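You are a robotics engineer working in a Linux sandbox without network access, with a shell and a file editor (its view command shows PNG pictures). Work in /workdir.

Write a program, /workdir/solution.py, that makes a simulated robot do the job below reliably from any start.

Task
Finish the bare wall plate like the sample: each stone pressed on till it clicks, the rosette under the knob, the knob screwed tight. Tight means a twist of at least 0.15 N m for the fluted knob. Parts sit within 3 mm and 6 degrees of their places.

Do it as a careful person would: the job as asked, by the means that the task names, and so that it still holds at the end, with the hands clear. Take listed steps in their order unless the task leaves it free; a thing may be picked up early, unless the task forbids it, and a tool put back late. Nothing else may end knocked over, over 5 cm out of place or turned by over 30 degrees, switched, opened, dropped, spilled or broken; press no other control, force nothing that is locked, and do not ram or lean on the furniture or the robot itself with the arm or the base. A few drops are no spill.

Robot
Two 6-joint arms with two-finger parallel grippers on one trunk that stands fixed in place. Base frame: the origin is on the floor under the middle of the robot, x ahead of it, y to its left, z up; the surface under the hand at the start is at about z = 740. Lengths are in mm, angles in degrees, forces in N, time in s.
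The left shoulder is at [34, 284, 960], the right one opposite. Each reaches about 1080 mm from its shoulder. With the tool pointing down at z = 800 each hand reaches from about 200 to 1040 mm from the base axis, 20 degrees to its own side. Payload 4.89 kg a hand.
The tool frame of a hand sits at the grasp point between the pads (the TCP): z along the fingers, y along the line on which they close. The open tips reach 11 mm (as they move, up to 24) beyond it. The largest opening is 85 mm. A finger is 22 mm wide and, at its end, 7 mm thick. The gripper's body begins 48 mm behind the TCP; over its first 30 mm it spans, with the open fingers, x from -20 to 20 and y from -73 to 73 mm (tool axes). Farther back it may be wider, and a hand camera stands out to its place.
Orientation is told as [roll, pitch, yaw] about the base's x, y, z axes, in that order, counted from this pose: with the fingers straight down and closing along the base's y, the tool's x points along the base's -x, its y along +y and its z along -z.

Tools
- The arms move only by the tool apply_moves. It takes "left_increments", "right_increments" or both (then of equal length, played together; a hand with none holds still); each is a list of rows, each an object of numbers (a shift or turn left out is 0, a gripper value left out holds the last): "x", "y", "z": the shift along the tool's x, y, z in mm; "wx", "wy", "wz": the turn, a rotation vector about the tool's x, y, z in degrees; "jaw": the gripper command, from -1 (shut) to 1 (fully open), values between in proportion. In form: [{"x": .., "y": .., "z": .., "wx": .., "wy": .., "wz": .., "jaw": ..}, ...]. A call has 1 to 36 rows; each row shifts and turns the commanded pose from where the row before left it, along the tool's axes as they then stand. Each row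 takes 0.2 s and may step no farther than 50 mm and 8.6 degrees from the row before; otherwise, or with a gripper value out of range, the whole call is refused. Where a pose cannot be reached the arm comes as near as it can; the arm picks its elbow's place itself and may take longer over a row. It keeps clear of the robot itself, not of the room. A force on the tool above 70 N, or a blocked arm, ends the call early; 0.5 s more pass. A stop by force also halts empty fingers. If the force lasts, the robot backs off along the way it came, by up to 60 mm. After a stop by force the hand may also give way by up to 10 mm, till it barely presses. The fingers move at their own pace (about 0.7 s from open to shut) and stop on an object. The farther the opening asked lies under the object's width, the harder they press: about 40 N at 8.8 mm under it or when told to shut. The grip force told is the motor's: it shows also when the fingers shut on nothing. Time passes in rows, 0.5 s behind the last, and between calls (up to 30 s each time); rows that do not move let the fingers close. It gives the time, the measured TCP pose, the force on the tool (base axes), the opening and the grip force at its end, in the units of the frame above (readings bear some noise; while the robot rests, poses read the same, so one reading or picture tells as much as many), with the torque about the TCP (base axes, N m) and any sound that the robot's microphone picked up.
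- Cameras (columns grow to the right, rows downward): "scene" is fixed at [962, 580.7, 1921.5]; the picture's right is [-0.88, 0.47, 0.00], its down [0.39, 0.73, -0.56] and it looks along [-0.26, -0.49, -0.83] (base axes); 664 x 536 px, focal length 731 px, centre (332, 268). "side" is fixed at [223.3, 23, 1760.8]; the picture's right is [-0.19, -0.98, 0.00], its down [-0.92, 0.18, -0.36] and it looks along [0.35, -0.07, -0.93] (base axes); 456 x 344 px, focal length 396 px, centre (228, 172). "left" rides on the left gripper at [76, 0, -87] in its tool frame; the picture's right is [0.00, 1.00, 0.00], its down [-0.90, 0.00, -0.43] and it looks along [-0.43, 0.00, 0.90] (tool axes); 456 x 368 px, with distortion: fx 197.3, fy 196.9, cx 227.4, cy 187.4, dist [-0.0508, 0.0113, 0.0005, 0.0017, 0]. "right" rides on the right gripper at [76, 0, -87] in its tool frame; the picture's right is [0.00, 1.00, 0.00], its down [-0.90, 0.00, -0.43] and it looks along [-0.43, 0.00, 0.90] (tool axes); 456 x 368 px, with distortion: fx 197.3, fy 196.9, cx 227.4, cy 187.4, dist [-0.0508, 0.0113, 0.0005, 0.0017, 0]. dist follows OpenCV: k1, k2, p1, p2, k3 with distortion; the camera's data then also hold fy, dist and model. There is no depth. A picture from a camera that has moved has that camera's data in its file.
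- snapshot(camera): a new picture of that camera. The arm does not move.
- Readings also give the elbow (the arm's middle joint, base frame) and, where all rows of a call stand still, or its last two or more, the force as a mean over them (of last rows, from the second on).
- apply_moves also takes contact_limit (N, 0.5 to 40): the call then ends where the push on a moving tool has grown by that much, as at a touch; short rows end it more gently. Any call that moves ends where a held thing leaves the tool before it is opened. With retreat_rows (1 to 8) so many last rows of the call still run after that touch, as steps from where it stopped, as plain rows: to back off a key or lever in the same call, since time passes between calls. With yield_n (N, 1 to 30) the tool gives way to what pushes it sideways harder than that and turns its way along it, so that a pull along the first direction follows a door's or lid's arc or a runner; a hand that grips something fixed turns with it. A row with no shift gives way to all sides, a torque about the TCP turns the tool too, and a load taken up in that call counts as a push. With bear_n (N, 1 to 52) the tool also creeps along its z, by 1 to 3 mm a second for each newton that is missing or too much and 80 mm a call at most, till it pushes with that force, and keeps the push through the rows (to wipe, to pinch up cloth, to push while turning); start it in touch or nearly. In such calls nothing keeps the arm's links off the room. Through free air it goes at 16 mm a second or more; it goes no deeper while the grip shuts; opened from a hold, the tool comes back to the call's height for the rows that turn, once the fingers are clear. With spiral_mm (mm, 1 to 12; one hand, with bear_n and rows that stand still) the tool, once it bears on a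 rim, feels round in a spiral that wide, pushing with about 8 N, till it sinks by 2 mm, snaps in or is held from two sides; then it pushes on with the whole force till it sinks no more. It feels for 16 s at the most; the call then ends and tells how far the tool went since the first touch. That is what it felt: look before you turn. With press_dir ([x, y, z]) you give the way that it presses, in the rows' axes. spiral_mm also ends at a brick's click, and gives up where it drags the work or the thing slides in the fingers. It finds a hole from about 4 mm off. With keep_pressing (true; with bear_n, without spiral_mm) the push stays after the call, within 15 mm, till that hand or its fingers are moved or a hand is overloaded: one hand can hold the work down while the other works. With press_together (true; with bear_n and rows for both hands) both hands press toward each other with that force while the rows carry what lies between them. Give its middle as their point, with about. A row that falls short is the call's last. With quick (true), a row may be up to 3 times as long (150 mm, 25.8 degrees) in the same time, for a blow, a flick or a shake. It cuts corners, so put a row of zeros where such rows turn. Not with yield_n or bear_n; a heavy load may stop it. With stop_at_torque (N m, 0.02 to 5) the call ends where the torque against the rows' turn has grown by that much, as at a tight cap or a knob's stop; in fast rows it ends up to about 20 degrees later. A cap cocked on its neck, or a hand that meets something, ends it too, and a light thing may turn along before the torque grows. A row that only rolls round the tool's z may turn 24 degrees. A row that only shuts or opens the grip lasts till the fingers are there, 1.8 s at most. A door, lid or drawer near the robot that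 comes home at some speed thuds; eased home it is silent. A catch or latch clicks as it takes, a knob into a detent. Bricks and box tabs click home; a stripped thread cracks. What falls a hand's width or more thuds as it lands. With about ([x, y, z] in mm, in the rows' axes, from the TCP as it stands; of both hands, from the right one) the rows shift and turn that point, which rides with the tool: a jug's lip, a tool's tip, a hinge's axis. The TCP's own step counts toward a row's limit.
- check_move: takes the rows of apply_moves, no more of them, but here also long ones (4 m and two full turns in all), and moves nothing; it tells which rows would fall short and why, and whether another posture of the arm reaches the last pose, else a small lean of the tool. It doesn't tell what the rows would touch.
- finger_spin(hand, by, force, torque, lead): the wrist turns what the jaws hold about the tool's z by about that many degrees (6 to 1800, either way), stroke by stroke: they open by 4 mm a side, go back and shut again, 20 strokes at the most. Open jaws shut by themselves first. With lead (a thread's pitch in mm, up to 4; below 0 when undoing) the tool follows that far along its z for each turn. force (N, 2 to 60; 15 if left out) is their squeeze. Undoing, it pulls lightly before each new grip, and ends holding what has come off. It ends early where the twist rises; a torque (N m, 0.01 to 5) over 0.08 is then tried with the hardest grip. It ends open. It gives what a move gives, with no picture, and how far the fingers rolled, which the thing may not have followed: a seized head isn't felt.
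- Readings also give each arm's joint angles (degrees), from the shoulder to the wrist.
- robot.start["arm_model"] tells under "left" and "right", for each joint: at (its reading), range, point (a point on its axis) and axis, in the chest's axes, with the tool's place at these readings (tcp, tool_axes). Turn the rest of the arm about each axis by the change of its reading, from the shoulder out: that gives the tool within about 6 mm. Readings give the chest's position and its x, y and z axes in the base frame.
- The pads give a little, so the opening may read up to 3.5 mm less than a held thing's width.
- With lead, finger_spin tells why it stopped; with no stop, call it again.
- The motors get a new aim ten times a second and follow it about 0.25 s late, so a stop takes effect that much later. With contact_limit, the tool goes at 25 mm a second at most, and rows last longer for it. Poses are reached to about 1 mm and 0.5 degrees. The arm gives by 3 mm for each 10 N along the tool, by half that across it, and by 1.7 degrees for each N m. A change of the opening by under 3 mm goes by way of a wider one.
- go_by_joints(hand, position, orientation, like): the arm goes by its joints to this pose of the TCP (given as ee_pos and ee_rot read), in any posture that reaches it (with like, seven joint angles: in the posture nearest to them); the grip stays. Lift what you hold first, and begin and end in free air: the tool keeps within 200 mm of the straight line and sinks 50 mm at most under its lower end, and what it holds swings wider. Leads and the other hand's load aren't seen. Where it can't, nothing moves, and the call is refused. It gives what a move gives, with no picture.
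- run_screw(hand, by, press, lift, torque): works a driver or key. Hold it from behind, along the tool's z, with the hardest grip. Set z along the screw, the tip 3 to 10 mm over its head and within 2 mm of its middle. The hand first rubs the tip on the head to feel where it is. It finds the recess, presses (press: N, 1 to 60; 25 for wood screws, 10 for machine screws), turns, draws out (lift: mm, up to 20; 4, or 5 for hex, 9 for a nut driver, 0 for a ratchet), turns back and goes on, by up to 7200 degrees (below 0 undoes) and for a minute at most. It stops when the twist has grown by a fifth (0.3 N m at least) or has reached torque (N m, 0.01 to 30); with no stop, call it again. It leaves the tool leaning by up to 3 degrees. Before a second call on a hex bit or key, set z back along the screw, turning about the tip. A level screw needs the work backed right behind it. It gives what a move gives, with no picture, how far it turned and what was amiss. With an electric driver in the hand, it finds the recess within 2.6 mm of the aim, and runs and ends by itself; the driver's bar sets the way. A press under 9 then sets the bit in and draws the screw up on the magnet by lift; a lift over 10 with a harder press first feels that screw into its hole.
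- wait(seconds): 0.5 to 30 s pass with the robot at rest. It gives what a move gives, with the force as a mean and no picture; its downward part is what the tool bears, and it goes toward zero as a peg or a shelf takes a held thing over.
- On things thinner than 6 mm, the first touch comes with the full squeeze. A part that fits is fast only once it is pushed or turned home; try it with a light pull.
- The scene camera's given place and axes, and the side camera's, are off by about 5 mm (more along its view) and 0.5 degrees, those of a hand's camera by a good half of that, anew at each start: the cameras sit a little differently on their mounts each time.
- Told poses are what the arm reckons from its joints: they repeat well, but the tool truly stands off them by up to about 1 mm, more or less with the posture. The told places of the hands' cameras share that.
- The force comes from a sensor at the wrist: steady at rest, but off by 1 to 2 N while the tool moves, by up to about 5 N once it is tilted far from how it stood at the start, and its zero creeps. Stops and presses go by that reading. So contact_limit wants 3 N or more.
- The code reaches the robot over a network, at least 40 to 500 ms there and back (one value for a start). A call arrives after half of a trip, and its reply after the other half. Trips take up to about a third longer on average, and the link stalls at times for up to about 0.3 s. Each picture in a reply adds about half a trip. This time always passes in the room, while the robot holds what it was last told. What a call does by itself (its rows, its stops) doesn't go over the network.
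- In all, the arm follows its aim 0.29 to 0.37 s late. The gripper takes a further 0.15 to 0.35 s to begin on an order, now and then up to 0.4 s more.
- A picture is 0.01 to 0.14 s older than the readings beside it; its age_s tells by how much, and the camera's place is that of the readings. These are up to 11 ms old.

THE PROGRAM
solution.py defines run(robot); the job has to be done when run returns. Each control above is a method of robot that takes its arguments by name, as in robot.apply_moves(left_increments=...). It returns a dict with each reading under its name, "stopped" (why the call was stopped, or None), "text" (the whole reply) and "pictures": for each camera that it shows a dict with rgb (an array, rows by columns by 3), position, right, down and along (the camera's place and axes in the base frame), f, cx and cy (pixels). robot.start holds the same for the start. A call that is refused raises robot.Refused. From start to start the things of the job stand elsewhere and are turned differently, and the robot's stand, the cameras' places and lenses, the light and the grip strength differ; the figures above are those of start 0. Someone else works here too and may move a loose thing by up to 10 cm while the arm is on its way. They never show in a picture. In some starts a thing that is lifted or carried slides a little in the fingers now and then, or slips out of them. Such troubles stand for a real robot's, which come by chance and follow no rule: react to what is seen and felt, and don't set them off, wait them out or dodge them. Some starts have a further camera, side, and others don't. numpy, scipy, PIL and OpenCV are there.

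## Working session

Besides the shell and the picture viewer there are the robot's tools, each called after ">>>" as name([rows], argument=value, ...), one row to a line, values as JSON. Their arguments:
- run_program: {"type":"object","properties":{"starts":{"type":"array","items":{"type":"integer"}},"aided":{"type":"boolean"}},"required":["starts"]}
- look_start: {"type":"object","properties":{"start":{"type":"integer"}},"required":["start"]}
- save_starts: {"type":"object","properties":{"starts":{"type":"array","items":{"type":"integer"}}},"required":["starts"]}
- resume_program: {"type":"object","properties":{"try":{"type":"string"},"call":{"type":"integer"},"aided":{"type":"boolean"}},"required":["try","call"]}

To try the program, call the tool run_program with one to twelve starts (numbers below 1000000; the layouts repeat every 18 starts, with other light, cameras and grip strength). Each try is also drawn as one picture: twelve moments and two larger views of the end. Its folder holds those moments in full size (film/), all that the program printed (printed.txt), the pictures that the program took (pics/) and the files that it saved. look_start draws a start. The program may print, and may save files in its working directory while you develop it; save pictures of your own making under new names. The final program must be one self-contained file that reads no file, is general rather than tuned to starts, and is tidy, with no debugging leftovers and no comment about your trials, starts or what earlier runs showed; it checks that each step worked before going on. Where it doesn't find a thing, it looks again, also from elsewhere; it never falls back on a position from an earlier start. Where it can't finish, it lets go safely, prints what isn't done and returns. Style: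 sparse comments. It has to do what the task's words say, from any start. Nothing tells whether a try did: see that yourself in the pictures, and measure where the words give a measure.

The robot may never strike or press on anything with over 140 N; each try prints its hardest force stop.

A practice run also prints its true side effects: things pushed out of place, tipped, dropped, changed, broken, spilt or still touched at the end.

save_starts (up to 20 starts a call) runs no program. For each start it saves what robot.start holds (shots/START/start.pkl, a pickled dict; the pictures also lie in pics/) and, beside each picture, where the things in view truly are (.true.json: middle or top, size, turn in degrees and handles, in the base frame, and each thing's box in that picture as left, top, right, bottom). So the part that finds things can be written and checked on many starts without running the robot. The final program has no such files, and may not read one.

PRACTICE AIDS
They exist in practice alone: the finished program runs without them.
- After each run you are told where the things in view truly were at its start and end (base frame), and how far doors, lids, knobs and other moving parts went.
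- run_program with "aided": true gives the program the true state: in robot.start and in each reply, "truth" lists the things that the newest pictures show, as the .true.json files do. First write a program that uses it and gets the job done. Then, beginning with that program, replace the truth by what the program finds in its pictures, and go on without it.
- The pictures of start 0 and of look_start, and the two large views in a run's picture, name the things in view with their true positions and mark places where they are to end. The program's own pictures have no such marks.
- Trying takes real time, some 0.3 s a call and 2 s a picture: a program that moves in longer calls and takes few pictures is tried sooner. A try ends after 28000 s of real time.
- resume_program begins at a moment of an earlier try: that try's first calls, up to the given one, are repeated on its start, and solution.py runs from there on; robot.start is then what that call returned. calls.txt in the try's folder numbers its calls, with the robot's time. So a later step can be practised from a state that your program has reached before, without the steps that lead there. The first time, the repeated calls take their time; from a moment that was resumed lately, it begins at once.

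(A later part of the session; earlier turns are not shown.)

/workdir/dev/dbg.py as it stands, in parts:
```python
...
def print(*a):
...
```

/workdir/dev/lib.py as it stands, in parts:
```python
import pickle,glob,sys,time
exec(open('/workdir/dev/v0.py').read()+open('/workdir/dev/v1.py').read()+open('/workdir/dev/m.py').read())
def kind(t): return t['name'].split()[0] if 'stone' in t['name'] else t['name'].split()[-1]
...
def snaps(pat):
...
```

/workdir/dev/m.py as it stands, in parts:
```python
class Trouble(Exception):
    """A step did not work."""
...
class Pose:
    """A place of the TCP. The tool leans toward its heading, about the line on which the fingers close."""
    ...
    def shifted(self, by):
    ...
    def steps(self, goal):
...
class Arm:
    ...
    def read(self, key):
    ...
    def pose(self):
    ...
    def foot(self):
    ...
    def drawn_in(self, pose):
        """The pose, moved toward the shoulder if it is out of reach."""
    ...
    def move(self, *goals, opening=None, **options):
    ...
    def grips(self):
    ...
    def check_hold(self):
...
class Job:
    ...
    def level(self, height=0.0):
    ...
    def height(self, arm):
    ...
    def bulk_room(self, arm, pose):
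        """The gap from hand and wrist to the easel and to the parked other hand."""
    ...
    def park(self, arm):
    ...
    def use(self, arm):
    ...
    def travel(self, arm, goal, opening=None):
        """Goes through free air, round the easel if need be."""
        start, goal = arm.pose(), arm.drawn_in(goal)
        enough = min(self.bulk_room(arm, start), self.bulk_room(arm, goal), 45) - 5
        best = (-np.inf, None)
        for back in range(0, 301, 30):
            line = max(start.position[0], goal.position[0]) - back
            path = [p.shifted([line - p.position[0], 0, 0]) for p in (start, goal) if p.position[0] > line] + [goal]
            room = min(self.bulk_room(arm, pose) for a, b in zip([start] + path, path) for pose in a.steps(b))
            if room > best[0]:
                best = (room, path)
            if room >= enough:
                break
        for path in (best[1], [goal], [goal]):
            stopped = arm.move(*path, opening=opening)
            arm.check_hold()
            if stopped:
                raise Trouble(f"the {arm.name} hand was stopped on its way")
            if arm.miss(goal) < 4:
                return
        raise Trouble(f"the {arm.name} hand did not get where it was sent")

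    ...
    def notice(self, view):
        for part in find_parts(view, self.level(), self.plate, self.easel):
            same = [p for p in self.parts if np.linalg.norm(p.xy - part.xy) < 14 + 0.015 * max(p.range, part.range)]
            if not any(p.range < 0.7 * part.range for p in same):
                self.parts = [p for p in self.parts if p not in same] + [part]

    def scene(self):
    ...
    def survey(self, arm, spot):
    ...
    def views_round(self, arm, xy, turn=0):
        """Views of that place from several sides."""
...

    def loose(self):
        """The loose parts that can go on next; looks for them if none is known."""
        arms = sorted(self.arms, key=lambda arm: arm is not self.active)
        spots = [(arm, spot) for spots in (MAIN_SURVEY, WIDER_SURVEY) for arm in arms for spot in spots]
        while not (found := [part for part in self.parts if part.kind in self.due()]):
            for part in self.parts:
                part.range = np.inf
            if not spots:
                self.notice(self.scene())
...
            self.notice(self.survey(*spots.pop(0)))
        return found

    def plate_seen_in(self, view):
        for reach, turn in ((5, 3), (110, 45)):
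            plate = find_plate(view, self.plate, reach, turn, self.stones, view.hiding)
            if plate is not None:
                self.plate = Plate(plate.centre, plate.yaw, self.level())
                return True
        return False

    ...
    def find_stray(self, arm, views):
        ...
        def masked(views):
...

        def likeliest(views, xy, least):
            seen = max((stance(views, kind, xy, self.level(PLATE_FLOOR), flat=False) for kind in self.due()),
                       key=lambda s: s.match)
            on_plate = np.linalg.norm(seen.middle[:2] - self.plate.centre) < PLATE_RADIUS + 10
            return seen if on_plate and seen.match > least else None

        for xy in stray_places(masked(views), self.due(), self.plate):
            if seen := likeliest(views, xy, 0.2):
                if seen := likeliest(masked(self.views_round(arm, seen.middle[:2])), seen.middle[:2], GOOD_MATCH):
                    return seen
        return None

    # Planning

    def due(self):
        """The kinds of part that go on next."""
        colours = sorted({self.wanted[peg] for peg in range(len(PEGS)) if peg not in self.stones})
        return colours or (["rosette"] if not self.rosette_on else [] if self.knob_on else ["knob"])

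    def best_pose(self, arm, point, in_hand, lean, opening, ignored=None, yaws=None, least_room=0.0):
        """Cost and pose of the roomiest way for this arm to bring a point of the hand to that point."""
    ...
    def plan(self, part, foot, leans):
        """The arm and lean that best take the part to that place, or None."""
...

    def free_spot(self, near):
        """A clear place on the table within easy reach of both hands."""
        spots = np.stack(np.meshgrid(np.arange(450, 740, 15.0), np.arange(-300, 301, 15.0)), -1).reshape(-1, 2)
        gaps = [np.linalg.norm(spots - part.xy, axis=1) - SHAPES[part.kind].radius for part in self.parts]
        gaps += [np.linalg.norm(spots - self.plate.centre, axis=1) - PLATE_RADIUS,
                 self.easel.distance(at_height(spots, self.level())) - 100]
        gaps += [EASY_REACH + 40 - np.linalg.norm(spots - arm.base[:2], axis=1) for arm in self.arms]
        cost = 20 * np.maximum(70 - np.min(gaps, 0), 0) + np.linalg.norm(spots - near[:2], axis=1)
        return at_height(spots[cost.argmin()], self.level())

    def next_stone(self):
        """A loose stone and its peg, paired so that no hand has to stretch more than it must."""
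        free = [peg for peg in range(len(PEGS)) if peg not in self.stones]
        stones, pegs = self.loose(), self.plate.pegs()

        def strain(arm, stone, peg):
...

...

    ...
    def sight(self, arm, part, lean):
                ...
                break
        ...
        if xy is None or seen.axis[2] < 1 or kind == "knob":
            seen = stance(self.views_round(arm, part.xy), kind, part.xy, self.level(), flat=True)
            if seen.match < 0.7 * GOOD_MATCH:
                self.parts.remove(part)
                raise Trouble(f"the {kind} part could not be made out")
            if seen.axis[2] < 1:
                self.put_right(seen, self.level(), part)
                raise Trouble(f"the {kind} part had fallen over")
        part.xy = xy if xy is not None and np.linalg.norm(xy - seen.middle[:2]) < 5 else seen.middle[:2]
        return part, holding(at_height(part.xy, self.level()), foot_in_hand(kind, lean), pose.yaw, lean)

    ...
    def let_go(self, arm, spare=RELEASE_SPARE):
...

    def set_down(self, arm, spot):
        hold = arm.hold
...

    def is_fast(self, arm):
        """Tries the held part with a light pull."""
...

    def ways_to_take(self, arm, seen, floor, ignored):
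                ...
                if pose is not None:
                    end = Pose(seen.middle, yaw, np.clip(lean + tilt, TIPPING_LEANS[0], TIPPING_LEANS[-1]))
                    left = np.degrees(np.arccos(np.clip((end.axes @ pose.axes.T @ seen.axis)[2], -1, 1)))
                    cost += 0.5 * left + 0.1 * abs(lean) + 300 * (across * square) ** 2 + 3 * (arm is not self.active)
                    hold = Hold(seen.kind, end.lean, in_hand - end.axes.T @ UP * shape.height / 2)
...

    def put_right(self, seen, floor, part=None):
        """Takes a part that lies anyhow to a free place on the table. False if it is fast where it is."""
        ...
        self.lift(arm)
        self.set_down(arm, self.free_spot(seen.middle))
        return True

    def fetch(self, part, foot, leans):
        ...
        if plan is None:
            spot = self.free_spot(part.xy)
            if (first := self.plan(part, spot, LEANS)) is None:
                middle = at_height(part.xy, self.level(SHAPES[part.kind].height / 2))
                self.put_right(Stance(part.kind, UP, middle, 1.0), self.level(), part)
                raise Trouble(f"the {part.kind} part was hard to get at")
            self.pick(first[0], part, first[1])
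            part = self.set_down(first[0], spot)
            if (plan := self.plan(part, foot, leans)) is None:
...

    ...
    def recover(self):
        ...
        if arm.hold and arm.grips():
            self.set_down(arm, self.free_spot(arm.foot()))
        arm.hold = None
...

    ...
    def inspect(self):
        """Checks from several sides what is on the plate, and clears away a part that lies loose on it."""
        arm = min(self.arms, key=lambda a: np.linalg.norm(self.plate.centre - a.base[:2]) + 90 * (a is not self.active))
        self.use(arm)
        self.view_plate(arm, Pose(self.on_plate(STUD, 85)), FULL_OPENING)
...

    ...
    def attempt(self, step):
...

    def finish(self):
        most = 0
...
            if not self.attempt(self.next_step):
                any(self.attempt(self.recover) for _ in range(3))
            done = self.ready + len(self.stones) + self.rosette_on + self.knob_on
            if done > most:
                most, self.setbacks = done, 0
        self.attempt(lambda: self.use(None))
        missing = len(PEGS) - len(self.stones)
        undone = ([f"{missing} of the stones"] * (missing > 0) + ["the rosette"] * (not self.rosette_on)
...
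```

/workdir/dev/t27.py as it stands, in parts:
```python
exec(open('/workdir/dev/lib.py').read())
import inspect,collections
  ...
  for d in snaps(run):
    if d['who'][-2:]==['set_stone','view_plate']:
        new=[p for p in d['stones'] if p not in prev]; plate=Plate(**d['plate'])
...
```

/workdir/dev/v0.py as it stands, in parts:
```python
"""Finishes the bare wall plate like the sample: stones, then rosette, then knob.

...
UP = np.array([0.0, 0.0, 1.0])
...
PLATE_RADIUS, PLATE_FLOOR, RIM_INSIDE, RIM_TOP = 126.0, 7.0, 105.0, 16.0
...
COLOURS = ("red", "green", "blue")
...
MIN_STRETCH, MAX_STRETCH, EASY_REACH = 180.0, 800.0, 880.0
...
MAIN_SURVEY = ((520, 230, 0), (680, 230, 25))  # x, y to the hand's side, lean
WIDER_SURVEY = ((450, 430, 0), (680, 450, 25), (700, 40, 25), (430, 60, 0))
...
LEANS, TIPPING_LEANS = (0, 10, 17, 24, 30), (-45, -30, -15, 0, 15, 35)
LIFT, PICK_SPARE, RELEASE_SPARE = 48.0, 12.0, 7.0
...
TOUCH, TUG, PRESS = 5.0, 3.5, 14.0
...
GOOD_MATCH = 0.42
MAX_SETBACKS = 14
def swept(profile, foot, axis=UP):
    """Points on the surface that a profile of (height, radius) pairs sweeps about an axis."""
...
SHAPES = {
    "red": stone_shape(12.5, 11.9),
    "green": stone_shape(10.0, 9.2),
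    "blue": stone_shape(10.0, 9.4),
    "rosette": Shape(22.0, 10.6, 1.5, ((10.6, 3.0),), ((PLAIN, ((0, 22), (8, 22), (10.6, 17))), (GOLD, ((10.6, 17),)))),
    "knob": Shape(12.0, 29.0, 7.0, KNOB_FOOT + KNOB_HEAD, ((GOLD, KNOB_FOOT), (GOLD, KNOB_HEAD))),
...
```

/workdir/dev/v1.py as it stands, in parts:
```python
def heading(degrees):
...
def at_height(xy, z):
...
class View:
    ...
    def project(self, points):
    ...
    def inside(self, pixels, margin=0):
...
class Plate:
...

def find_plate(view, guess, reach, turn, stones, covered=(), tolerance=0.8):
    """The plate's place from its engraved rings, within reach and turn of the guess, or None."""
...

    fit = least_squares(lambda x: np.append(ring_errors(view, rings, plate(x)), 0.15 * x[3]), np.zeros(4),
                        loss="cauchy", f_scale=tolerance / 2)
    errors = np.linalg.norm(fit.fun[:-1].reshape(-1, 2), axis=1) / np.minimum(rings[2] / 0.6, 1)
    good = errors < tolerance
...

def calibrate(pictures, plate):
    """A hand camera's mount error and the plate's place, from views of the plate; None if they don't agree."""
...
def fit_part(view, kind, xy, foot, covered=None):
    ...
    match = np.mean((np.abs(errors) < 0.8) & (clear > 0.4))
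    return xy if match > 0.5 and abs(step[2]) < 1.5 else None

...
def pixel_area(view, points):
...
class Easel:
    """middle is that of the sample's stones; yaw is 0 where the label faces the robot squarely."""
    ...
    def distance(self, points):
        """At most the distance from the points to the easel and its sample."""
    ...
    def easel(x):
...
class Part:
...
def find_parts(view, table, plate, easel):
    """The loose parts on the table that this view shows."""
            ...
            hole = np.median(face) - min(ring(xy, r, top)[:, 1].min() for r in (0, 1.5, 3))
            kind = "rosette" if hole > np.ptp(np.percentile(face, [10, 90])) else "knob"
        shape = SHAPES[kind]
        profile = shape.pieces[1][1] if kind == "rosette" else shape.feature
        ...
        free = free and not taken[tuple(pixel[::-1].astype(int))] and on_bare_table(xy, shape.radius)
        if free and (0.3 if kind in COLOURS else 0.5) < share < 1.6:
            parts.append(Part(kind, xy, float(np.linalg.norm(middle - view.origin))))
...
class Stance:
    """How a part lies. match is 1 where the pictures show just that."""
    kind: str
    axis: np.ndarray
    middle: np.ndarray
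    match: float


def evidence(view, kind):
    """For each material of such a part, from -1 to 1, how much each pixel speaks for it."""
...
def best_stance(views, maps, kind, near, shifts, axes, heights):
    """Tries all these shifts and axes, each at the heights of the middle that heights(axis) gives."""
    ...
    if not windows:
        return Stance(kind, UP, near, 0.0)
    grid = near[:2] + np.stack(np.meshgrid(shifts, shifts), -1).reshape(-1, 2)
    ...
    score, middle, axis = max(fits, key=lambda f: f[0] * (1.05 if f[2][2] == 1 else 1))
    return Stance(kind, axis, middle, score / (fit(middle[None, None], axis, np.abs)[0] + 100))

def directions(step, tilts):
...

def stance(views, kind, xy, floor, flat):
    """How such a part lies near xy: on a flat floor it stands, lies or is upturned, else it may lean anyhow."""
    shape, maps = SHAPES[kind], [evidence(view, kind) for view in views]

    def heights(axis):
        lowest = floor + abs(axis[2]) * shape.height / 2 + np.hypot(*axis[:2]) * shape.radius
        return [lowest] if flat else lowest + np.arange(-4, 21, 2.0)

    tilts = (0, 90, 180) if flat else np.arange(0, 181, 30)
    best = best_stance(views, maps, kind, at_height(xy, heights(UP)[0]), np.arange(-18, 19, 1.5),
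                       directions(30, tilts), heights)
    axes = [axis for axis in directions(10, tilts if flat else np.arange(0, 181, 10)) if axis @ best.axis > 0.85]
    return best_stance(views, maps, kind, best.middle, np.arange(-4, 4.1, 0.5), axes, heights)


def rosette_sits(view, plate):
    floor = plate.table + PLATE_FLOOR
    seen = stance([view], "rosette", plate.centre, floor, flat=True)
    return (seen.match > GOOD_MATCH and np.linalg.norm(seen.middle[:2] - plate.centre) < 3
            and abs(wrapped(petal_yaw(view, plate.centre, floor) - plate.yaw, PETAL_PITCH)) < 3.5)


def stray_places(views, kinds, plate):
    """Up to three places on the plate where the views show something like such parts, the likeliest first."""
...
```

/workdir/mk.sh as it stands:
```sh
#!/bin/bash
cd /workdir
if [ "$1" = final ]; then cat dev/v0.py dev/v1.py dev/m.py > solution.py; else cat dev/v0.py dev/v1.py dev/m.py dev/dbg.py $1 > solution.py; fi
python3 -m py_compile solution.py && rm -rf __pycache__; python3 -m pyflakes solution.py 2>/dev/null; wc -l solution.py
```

```bash
cd /workdir; sed -i 's/return xy if match > 0.5 and abs(step\[2\]) < 1.5 else None/return xy if match > 0.45 and abs(step[2]) < 2.5 else None/' dev/v1.py; cat > dev/t28.py <<'E'
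exec(open('/workdir/dev/lib.py').read())
import collections
src=open('/workdir/dev/v1.py').read(); src=src[src.index('def find_plate('):src.index('def calibrate(')]
R=collections.defaultdict(list)
src=src.replace('0.15 * x[3]','W * x[3] * np.ones(N)').replace('fit.fun[:-1]','fit.fun[:-N]'); exec(src)
for run in sys.argv[1:]:
  for d in snaps(run):
    if d['who'][-2:]==['aim','view_plate']:
        t=[t for t in d['truth'] if t['name']=='bare wall plate'][0]
        for W,N in ((0.15,1),(0.3,4),(1.0,8)):
            r=find_plate(d['view'],Plate(**d['plate']),5,3,d['stones'],d['view'].hiding)
            if r is None: print('fail',W,d['run'],d['i']); continue
            e=r.centre-t['centre'][:2]; h=heading(d['arm'].pose().yaw)
            R[W,len(d['stones'])//5].append((np.linalg.norm(e),e@h,r.table-d['plate']['table']))
for k,r in sorted(R.items()): print(k,len(r),np.percentile(r,[0,10,50,90,100],axis=0).round(2).T.tolist())
E
python3 dev/t28.py '013_start*'
```

```text
fail 1.0 013_start1 107
fail 1.0 013_start1 114
fail 1.0 013_start12 157
fail 1.0 013_start14 102
fail 1.0 013_start14 105
fail 1.0 013_start14 108
fail 1.0 013_start14 135
fail 1.0 013_start15 55
fail 1.0 013_start15 95
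fail 1.0 013_start16 133
fail 1.0 013_start16 153
fail 1.0 013_start17 66
fail 1.0 013_start17 69
fail 1.0 013_start17 75
fail 1.0 013_start17 104
fail 1.0 013_start17 116
fail 1.0 013_start17 117
fail 1.0 013_start6 164
fail 1.0 013_start6 194
(0.15, 0) 40 [[0.11, 0.27, 0.66, 1.25, 1.58], [-1.36, -0.94, -0.05, 0.85, 1.47], [-0.18, -0.08, 0.14, 0.6, 1.81]]
(0.15, 1) 40 [[0.09, 0.34, 0.67, 1.17, 1.51], [-1.12, -0.88, 0.06, 0.67, 1.09], [0.07, 0.28, 1.7, 2.59, 3.49]]
(0.15, 2) 27 [[0.19, 0.26, 0.73, 1.06, 1.74], [-1.66, -0.69, -0.04, 0.89, 1.11], [0.59, 0.84, 1.91, 3.08, 3.32]]
(0.3, 0) 40 [[0.12, 0.27, 0.67, 1.26, 1.59], [-1.36, -0.94, -0.05, 0.87, 1.49], [-0.15, -0.07, 0.12, 0.5, 1.7]]
(0.3, 1) 40 [[0.09, 0.32, 0.7, 1.16, 1.49], [-1.09, -0.85, 0.07, 0.69, 1.09], [0.06, 0.22, 1.38, 2.33, 3.02]]
(0.3, 2) 27 [[0.17, 0.26, 0.74, 1.08, 1.62], [-1.55, -0.64, -0.0, 0.95, 1.16], [0.31, 0.62, 1.44, 2.7, 2.97]]
(1.0, 0) 40 [[0.15, 0.26, 0.7, 1.37, 1.69], [-1.35, -0.96, -0.05, 1.0, 1.55], [-0.03, -0.01, 0.03, 0.1, 0.13]]
(1.0, 1) 33 [[0.07, 0.29, 0.81, 1.08, 1.5], [-1.02, -0.54, 0.25, 0.94, 1.4], [0.01, 0.03, 0.09, 0.12, 0.12]]
(1.0, 2) 15 [[0.16, 0.25, 0.76, 1.41, 1.47], [-0.67, -0.48, 0.06, 1.39, 1.43], [0.02, 0.05, 0.08, 0.11, 0.11]]
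```

```bash
cd /workdir; cat > dev/ed.py <<'E'
def sub(s,a,b):
    assert s.count(a)==1,(s.count(a),a)
    return s.replace(a,b)
def between(s,a,b,new):
    i=s.index(a); j=s.index(b,i) if b else len(s)
    return s[:i]+new+s[j:]
E
python3 - <<'E'
exec(open('/workdir/dev/ed.py').read())
s=open('dev/v1.py').read()
s=sub(s,'''    """How a part lies. match is 1 where the pictures show just that."""
    kind: str
    axis: np.ndarray
    middle: np.ndarray
    match: float
''','''    """How a part lies. score sums the evidence for that; match is its share of the most there could be."""
    kind: str
    axis: np.ndarray
    middle: np.ndarray
    score: float = 0.0
    match: float = 0.0
''')
s=sub(s,'''return Stance(kind, UP, near, 0.0)''','''return Stance(kind, UP, near)''')
s=sub(s,'''Stance(kind, axis, middle, score / (''','''Stance(kind, axis, middle, score, score / (''')
s=between(s,'def stance(','def rosette_sits(','''def stance(views, kind, xy, floor, flat):
    """How such a part lies near xy. On a flat floor it cannot lean, nor rest any higher."""
    shape, maps = SHAPES[kind], [evidence(view, kind) for view in views]
    profile = np.vstack([piece for _, piece in shape.pieces]) - [shape.height / 2, 0]

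    def heights(axis):
        lowest = floor + (profile @ [-axis[2], np.hypot(*axis[:2])]).max()
        return [lowest] if flat else lowest + np.arange(-3, 22, 2.0)

    def axes(step):
        return directions(step, [tilt for tilt in range(0, 181, step) if not (flat and 0 < tilt < 80)])

    best = best_stance(views, maps, kind, at_height(xy, heights(UP)[0]), np.arange(-18, 19, 1.5), axes(30), heights)
    return best_stance(views, maps, kind, best.middle, np.arange(-4, 4.1, 0.5),
                       [axis for axis in axes(10) if axis @ best.axis > 0.85], heights)


def likeliest(views, kinds, xy, floor, flat):
    return max((stance(views, kind, xy, floor, flat) for kind in kinds), key=lambda seen: seen.score)


''')
s=sub(s,'''            kind = "rosette" if hole > np.ptp(np.percentile(face, [10, 90])) else "knob"
''','''            large = area > 0.55 * pixel_area(view, swept(SHAPES["rosette"].pieces[1][1], at_height(xy, table)))
            kind = "rosette" if large and hole > np.ptp(np.percentile(face, [10, 90])) else "knob"
''')
s=sub(s,'''(0.3 if kind in COLOURS else 0.5) < share''','''(0.3 if kind in COLOURS else 0.42) < share''')
open('dev/v1.py','w').write(s)

s=open('dev/m.py').read()
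s=sub(s,'''            path = [p.shifted([line - p.position[0], 0, 0]) for p in (start, goal) if p.position[0] > line] + [goal]
            room = min(self.bulk_room(arm, pose) for a, b in zip([start] + path, path) for pose in a.steps(b))
''','''            stops = [p.shifted([line - p.position[0], 0, 0]) for p in (start, goal) if p.position[0] > line] + [goal]
            path = [arm.drawn_in(pose) for a, b in zip([start] + stops, stops) for pose in a.steps(b)]
            room = min(self.bulk_room(arm, pose) for pose in path)
''')
s=sub(s,'''            if not any(p.range < 0.7 * part.range for p in same):
''','''            upturned = part.kind not in COLOURS and any(p.kind in COLOURS and p.kind in self.due() for p in same)
            if not upturned and not any(p.range < 0.7 * part.range for p in same):
''')
s=between(s,'    def loose(self):','    def plate_seen_in(','''    def nearest_arm(self, xy):
        return min(self.arms, key=lambda arm: np.linalg.norm(xy - arm.base[:2]) + 90 * (arm is not self.active))

    def identify(self, arm, part):
        """Looks at a part on the table from several sides: what it is and how it lies. None if nothing is there."""
        self.use(arm)
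        kinds = {*self.due(), "knob"} | ({"rosette"} if not self.rosette_on else set())
        seen = likeliest(self.views_round(arm, part.xy), sorted(kinds), part.xy, self.level(), flat=True)
        if seen.match < 0.7 * GOOD_MATCH:
            self.parts.remove(part)
            return None
        part.kind, part.xy, part.range = seen.kind, seen.middle[:2], 0.0
        return seen

    def search(self):
        """Looks for loose parts ever more thoroughly, a look at a time. An upturned stone shows only its brass."""
        yield
        for spots in (MAIN_SURVEY, WIDER_SURVEY):
            for arm in sorted(self.arms, key=lambda arm: arm is not self.active):
                for spot in spots:
                    yield self.notice(self.survey(arm, spot))
            for part in [p for p in self.parts if p.kind not in self.due() and p.range > 0]:
                yield self.identify(self.nearest_arm(part.xy), part)
        yield self.notice(self.scene())

    def loose(self):
        """The loose parts that can go on next."""
        for _ in self.search():
            if found := [part for part in self.parts if part.kind in self.due()]:
                return found
        self.parts = []
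        raise Trouble(f"no loose {' or '.join(self.due())} part was seen on the table")

''')
s=between(s,'        def likeliest(views, xy, least):','    # Planning','''        def found(views, xy, least):
            seen = likeliest(views, self.due(), xy, self.level(PLATE_FLOOR), flat=False)
            on_plate = np.linalg.norm(seen.middle[:2] - self.plate.centre) < PLATE_RADIUS + 10
            return seen if on_plate and seen.match > least else None

        for xy in stray_places(masked(views), self.due(), self.plate):
            if seen := found(views, xy, 0.2):
                if seen := found(masked(self.views_round(arm, seen.middle[:2])), seen.middle[:2], GOOD_MATCH):
                    return seen
        return None

''')
s=between(s,'    def free_spot(','    def next_stone(','''    def free_spots(self, near):
        """Clear places on the table within easy reach of both hands, the best first."""
        spots = np.stack(np.meshgrid(np.arange(450, 740, 20.0), np.arange(-300, 301, 20.0)), -1).reshape(-1, 2)
        gaps = [np.linalg.norm(spots - part.xy, axis=1) - SHAPES[part.kind].radius for part in self.parts]
        gaps += [np.linalg.norm(spots - self.plate.centre, axis=1) - PLATE_RADIUS,
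                 self.easel.distance(at_height(spots, self.level())) - 100]
        gaps += [EASY_REACH + 40 - np.linalg.norm(spots - arm.base[:2], axis=1) for arm in self.arms]
        cost = 20 * np.maximum(70 - np.min(gaps, 0), 0) + np.linalg.norm(spots - near[:2], axis=1)
        return at_height(spots[cost.argsort()], self.level())

''')
s=sub(s,'''            seen = stance(self.views_round(arm, part.xy), kind, part.xy, self.level(), flat=True)
            if seen.match < 0.7 * GOOD_MATCH:
                self.parts.remove(part)
                raise Trouble(f"the {kind} part could not be made out")
            if seen.axis[2] < 1:
                self.put_right(seen, self.level(), part)
                raise Trouble(f"the {kind} part had fallen over")
''','''            seen = self.identify(arm, part)
            if seen and seen.axis[2] < 1:
                self.put_right(seen, self.level(), part)
                raise Trouble(f"a {seen.kind} part had fallen over")
            if not seen or seen.kind != kind:
                raise Trouble(f"the {kind} part could not be made out")
''')
s=between(s,'    def set_down(','    def is_fast(','''    def set_down(self, arm, spots):
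        """Puts the held part on the table, at the first of these places where the hand has room."""
        hold, best = arm.hold, (np.inf, None)
        for spot in spots[::4]:
            found = self.best_pose(arm, spot, hold.foot, hold.lean, 2 * SHAPES[hold.kind].radius + 18)
            best = min(best, found, key=lambda option: option[0])
            if best[0] < 3:
                break
        if best[1] is None:
            raise Trouble(f"there is no room to put the {hold.kind} part down")
        self.travel(arm, best[1].shifted(LIFT * UP))
        return self.lower(arm)

    def lower(self, arm):
        """Lowers the held part till it touches, and lets go."""
        arm.move(arm.pose().shifted((-self.height(arm) - 12) * UP), contact_limit=TOUCH)
        arm.check_hold()
        part = Part(arm.hold.kind, arm.foot()[:2], np.inf)
        self.parts.append(part)
        self.let_go(arm, 18)
        return part

''')
s=sub(s,'''                    end = Pose(seen.middle, yaw, np.clip(lean + tilt, TIPPING_LEANS[0], TIPPING_LEANS[-1]))
                    left = np.degrees(np.arccos(np.clip((end.axes @ pose.axes.T @ seen.axis)[2], -1, 1)))
''','''                    axis = pose.axes.T @ seen.axis
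                    ends = np.clip(lean + tilt + np.array([-360, 0, 360]), TIPPING_LEANS[0], TIPPING_LEANS[-1])
                    end = max((Pose(seen.middle, yaw, end) for end in ends), key=lambda p: p.axes[2] @ axis)
                    left = np.degrees(np.arccos(np.clip(end.axes[2] @ axis, -1, 1)))
''')
s=sub(s,'''self.set_down(arm, self.free_spot(seen.middle))''','''self.set_down(arm, self.free_spots(seen.middle))''')
s=sub(s,'''            spot = self.free_spot(part.xy)
            if (first := self.plan(part, spot, LEANS)) is None:''','''            spots = self.free_spots(part.xy)
            if (first := self.plan(part, spots[0], LEANS)) is None:''')
s=sub(s,'''Stance(part.kind, UP, middle, 1.0)''','''Stance(part.kind, UP, middle)''')
s=sub(s,'''self.set_down(first[0], spot)''','''self.set_down(first[0], spots)''')
s=sub(s,'''self.set_down(arm, self.free_spot(arm.foot()))''','''self.set_down(arm, self.free_spots(arm.foot()))''')
s=sub(s,'''        arm = min(self.arms, key=lambda a: np.linalg.norm(self.plate.centre - a.base[:2]) + 90 * (a is not self.active))
''','''        arm = self.nearest_arm(self.plate.centre)
''')
s=sub(s,'''        most = 0
        while not self.finished and self.setbacks < MAX_SETBACKS:
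            if not self.attempt(self.next_step):
                any(self.attempt(self.recover) for _ in range(3))
''','''        most, shaken = 0, False
        while not self.finished and self.setbacks < MAX_SETBACKS:
            shaken = not self.attempt(self.recover if shaken else self.next_step)
''')
s=sub(s,'''        self.attempt(lambda: self.use(None))
''','''        self.attempt(self.withdraw)
''')
s=sub(s,'''    def finish(self):''','''    def withdraw(self):
        if arm := self.active:
            if arm.hold and arm.grips():
                self.lower(arm)
            arm.hold = None
            arm.move(arm.pose().shifted(30 * UP))
            self.park(arm)

    def finish(self):''')
open('dev/m.py','w').write(s)
E
./mk.sh; cat > dev/t29.py <<'E'
exec(open('/workdir/dev/lib.py').read())
# table parts that are not upright: what does find_parts make of them; and identify on views_round sets
import collections
C=collections.Counter()
for run in sys.argv[1:]:
  S=list(snaps(run)); cur=[]
  for d in S:
    if not d['easel'] or not d['plate']: continue
    plate=Plate(**d['plate']); v=d['view']
    T=[t for t in d['truth'] if kind(t) in SHAPES and t['tilt']>30 and t['centre'][2]<756 and np.linalg.norm(t['centre'][:2]-plate.centre)>140]
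    if d['who'][-2:]==['sight','views_round']:
        cur.append(d)
        if len(cur)==4:
            P=cur[1]['arm'].pose().position[:2]-[20,0]
            t=min([t for t in cur[1]['truth'] if kind(t) in SHAPES and t['centre'][2]<760],key=lambda t:np.linalg.norm(t['centre'][:2]-P))
            R=[stance([x['view'] for x in cur],k,np.array(t['centre'][:2])+[2,-3],plate.table,True) for k in SHAPES]
            b=max(R,key=lambda s:s.score)
            print(d['run'],d['i'],kind(t),t['tilt'],'->',b.kind,round(np.degrees(np.arccos(b.axis[2]))),(b.middle-t['centre']).round(1),round(float(b.match),2),[int(r.score) for r in R]); cur=[]
    if T and d['who'][-1]=='survey':
        ps=find_parts(v,plate.table,plate,Easel(**d['easel']))
        for t in T:
            if v.inside(v.project(t['centre']),8):
                C[d['run'],kind(t),t['tilt'],tuple(p.kind for p in ps if np.linalg.norm(p.xy-t['centre'][:2])<15)]+=1
    if T and d['who'][-1]=='sight':
        t=T[0]; s=stance([v],kind(t),np.array(t['centre'][:2]),plate.table,True)
        if np.linalg.norm(d['arm'].pose().position[:2]-t['centre'][:2])<30 and C[d['run'],t['tilt']]<2: C[d['run'],t['tilt']]+=1; print('   single',kind(t),t['tilt'],round(np.degrees(np.arccos(s.axis[2]))),round(float(s.match),2))
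for k,n in C.items():
    if len(k)==4: print(k,n)
E
python3 dev/t29.py '013_start*'
```

```text
1588 solution.py
013_start1 113 knob 0 -> knob 0 [ 1.5  0.  -1.4] 0.77 [1596, 1472, 1441, 717, 1834]
   single blue 90 100 0.54
013_start10 128 blue 90 -> blue 100 [ 0.5 -0.5 -2. ] 0.61 [-1349, -729, 1004, 0, -1233]
013_start10 165 knob 0 -> knob 0 [ 0.   0.5 -2.4] 0.81 [1650, 1575, 1553, 791, 1932]
   single knob 90 110 0.74
013_start10 186 knob 90 -> knob 90 [-0.5  0.5 -2. ] 0.8 [1711, 1544, 1518, 1214, 2114]
013_start10 197 knob 0 -> knob 0 [ 0.5  0.5 -2.4] 0.8 [1630, 1606, 1579, 777, 1898]
013_start12 144 knob 0 -> knob 0 [ 1.5 -0.5 -0.7] 0.81 [1754, 1773, 1760, 835, 2042]
013_start12 156 knob 0 -> knob 0 [ 0.5 -1.  -0.7] 0.72 [1397, 1538, 1514, 803, 1641]
013_start14 141 knob 0 -> knob 0 [ 1.5 -0.5 -1.7] 0.73 [1487, 1406, 1387, 846, 1713]
   single knob 90 130 0.66
013_start14 162 knob 90 -> knob 100 [-1.  -0.5 -1.1] 0.63 [1290, 1233, 1206, 708, 1612]
013_start14 173 knob 0 -> knob 0 [ 0.  -0.5 -1.7] 0.75 [1512, 1428, 1408, 810, 1789]
   single red 90 100 0.59
013_start16 85 red 90 -> red 100 [ 1.  -0.5 -1.7] 0.55 [1141, -669, -682, 6, -1125]
   single blue 138 140 0.41
   single blue 138 140 0.42
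013_start17 123 knob 0 -> knob 0 [-0.5 -0.5 -2.4] 0.76 [1707, 1712, 1699, 904, 2005]
   single green 90 90 0.68
013_start6 79 green 90 -> green 80 [ 0.5 -2.   0.6] 0.72 [-1114, 1298, -430, 33, -921]
   single green 90 90 0.74
013_start6 147 green 90 -> green 90 [-0.5  0.  -0.8] 0.81 [-1290, 1558, -621, 13, -1147]
013_start6 200 knob 0 -> knob 0 [ 0.5  0.5 -1.5] 0.83 [1940, 1898, 1882, 1012, 2256]
013_start6 221 knob 0 -> knob 0 [ 0.5  0.  -1.5] 0.82 [1861, 1842, 1832, 929, 2180]
('013_start15', 'red', 180, ('rosette',)) 32
('013_start15', 'red', 180, ()) 24
('013_start15', 'red', 180, ('knob',)) 4
('013_start15', 'blue', 180, ('knob',)) 13
('013_start15', 'blue', 180, ()) 3
('013_start16', 'blue', 138, ('knob',)) 16
('013_start16', 'blue', 138, ()) 16
('013_start16', 'blue', 138, ('blue',)) 14
```

```bash
cd /workdir && ls && cat mk.sh && wc -l dev/*.py solution.py && cat dev/v0.py
```

```text
dev
mk.sh
pics
runs
shots
solution.py
start0
#!/bin/bash
cd /workdir
if [ "$1" = final ]; then cat dev/v0.py dev/v1.py dev/m.py > solution.py; else cat dev/v0.py dev/v1.py dev/m.py dev/dbg.py $1 > solution.py; fi
python3 -m py_compile solution.py && rm -rf __pycache__; python3 -m pyflakes solution.py 2>/dev/null; wc -l solution.py
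    39 dev/base.py
    26 dev/cam.py
    10 dev/data.py
    56 dev/dbg.py
     6 dev/ed.py
    23 dev/lib.py
   840 dev/m.py
    24 dev/mont.py
    30 dev/t1.py
    19 dev/t10.py
    17 dev/t11.py
    15 dev/t12.py
    10 dev/t13.py
    13 dev/t14.py
    18 dev/t15.py
    10 dev/t16.py
    28 dev/t17.py
    15 dev/t18.py
    16 dev/t2.py
    15 dev/t20.py
     6 dev/t21.py
    15 dev/t22.py
    28 dev/t23.py
    13 dev/t24.py
    13 dev/t25.py
     6 dev/t26.py
    23 dev/t27.py
    15 dev/t28.py
    28 dev/t29.py
    11 dev/t3.py
    19 dev/t4.py
    13 dev/t5.py
    30 dev/t6.py
    18 dev/t7.py
    35 dev/t8.py
    21 dev/t9.py
    15 dev/tile.py
    98 dev/v0.py
   594 dev/v1.py
    14 dev/x_chk.py
    37 dev/x_drop.py
    27 dev/x_stress.py
  1588 solution.py
  3897 total
"""Finishes the bare wall plate like the sample: stones, then rosette, then knob.

Lengths are in mm, angles in degrees, forces in N, all in the base frame unless said otherwise.
"""
from dataclasses import dataclass

import cv2
import numpy as np
from scipy.ndimage import gaussian_filter1d
from scipy.optimize import least_squares, linear_sum_assignment
from scipy.spatial.transform import Rotation

UP = np.array([0.0, 0.0, 1.0])
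TOOL_DOWN = np.diag([-1.0, 1.0, -1.0])
TABLE = 740.0

# The plate; heights count from the table.
PLATE_RADIUS, PLATE_FLOOR, RIM_INSIDE, RIM_TOP = 126.0, 7.0, 105.0, 16.0
PEG_TOP, STUD_TOP = 13.0, 26.0
PEG_RING, STUD_RING = 13.8, 26.0
PEG_POLAR = ([(45.0, a) for a in range(0, 360, 90)] + [(83.0, a) for a in range(0, 360, 90)]
             + [(83.0, a) for a in range(45, 360, 90)])
PEGS = np.array([[r * np.cos(np.radians(a)), r * np.sin(np.radians(a))] for r, a in PEG_POLAR])
STUD = len(PEGS)  # its number among the engraved rings

# The easel: the sample's stones lie in a leaning plane whose middle is set back from the label.
SAMPLE_HEIGHT, SAMPLE_LEAN, SAMPLE_SETBACK = 181.0, 30.0, 62.0
EASEL_HALF_WIDTH, EASEL_DEPTH, EASEL_HEIGHT = 138.0, 190.0, 325.0

COLOURS = ("red", "green", "blue")
PLAIN, GOLD, GLASS = 0, 1, 2
PETAL_PITCH = 22.5
KNOB_START, KNOB_SEAT, THREAD_PITCH = 23.7, 17.6, 1.0

# The arms, and the hand in tool axes.
WRIST_OFFSET, WRIST_LINK, WRIST_RADIUS, TOOL_LENGTH = 127.0, 100.0, 60.0, 242.0
MIN_STRETCH, MAX_STRETCH, EASY_REACH = 180.0, 800.0, 880.0
FULL_OPENING, FINGER_HALF_WIDTH = 85.0, 11.0
FINGER_THICKNESS = ((0, 7), (6, 8), (12, 10), (20, 14), (28, 19), (45, 28))  # by distance from the tip
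GRIPPER_BODY = np.array([[x, y, z] for x in (-20, 20) for y in (-73, 73) for z in (-48, -78)], float)
HAND_POINTS = np.array([[x * dx, y * dy, z] for dx in (-1, 0, 1) for dy in (-1, 0, 1) for x, y, z in (
    (11, 30, 24), (15, 55, -15), (20, 73, -48), (20, 73, -78), (65, 45, -105), (65, 45, -150), (50, 50, -220),
    (55, 55, -300))] + [[100, y, z] for y in (-25, 25) for z in (-75, -115)], float)

# The way of working.
PARK = np.array([430.0, 520.0, 960.0])
MAIN_SURVEY = ((520, 230, 0), (680, 230, 25))  # x, y to the hand's side, lean
WIDER_SURVEY = ((450, 430, 0), (680, 450, 25), (700, 40, 25), (430, 60, 0))
VIEWS_ROUND = ((70, 0, 20, 85), (0, 0, 20, 85), (-70, 0, 20, 85), (0, 25, -10, 75))  # yaw, lean, beyond, height
LEANS, TIPPING_LEANS = (0, 10, 17, 24, 30), (-45, -30, -15, 0, 15, 35)
LIFT, PICK_SPARE, RELEASE_SPARE = 48.0, 12.0, 7.0
AMPLE_ROOM, BULK_MARGIN = 7.0, 10.0
TOUCH, TUG, PRESS = 5.0, 3.5, 14.0
TIGHTEN, TIGHT = 0.24, 0.19  # N m
GOOD_MATCH = 0.42
MAX_SETBACKS = 14


def swept(profile, foot, axis=UP):
    """Points on the surface that a profile of (height, radius) pairs sweeps about an axis."""
    u = np.cross(axis, [0.6, 0.0, 0.8])
    u = u / np.linalg.norm(u)
    a = np.radians(np.arange(0, 360, 7.5))[:, None]
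    circle = np.cos(a) * u + np.sin(a) * np.cross(axis, u)
    return np.vstack([foot + z * axis + r * circle for z, r in profile])


def dome(radius, shoulder, top):
    return tuple((shoulder + (top - shoulder) * np.sin(a), radius * np.cos(a)) for a in np.linspace(0, np.pi / 2, 7))


@dataclass(frozen=True)
class Shape:
    radius: float
    height: float
    grip: float = 0.0  # height of the finger tips over its foot when it is held
    feature: tuple = ()  # the profile by which it is located
    pieces: tuple = ()  # material and profile of its lower and its upper piece

    def hull(self, foot, margin=0.0):
        return swept(((0, self.radius + margin), (self.height, self.radius + margin)), foot)


def stone_shape(radius, glass_radius):
    glass = ((5.8, glass_radius),) + dome(glass_radius, 9.0, 17.7)
    return Shape(radius, 18.0, 2.0, glass, ((GOLD, ((0, radius - 0.3), (5.8, radius - 0.3))), (GLASS, glass)))


KNOB_FOOT = ((0.5, 9.6), (11.0, 7.5))
KNOB_HEAD = ((11.0, 11.4), (17.0, 11.4), (21.0, 10.2), (24.5, 7.3), (27.0, 4.0), (28.5, 0.0))
SHAPES = {
    "red": stone_shape(12.5, 11.9),
    "green": stone_shape(10.0, 9.2),
    "blue": stone_shape(10.0, 9.4),
    "rosette": Shape(22.0, 10.6, 1.5, ((10.6, 3.0),), ((PLAIN, ((0, 22), (8, 22), (10.6, 17))), (GOLD, ((10.6, 17),)))),
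    "knob": Shape(12.0, 29.0, 7.0, KNOB_FOOT + KNOB_HEAD, ((GOLD, KNOB_FOOT), (GOLD, KNOB_HEAD))),
}
PLATE_SHAPE = Shape(PLATE_RADIUS, RIM_TOP)
```

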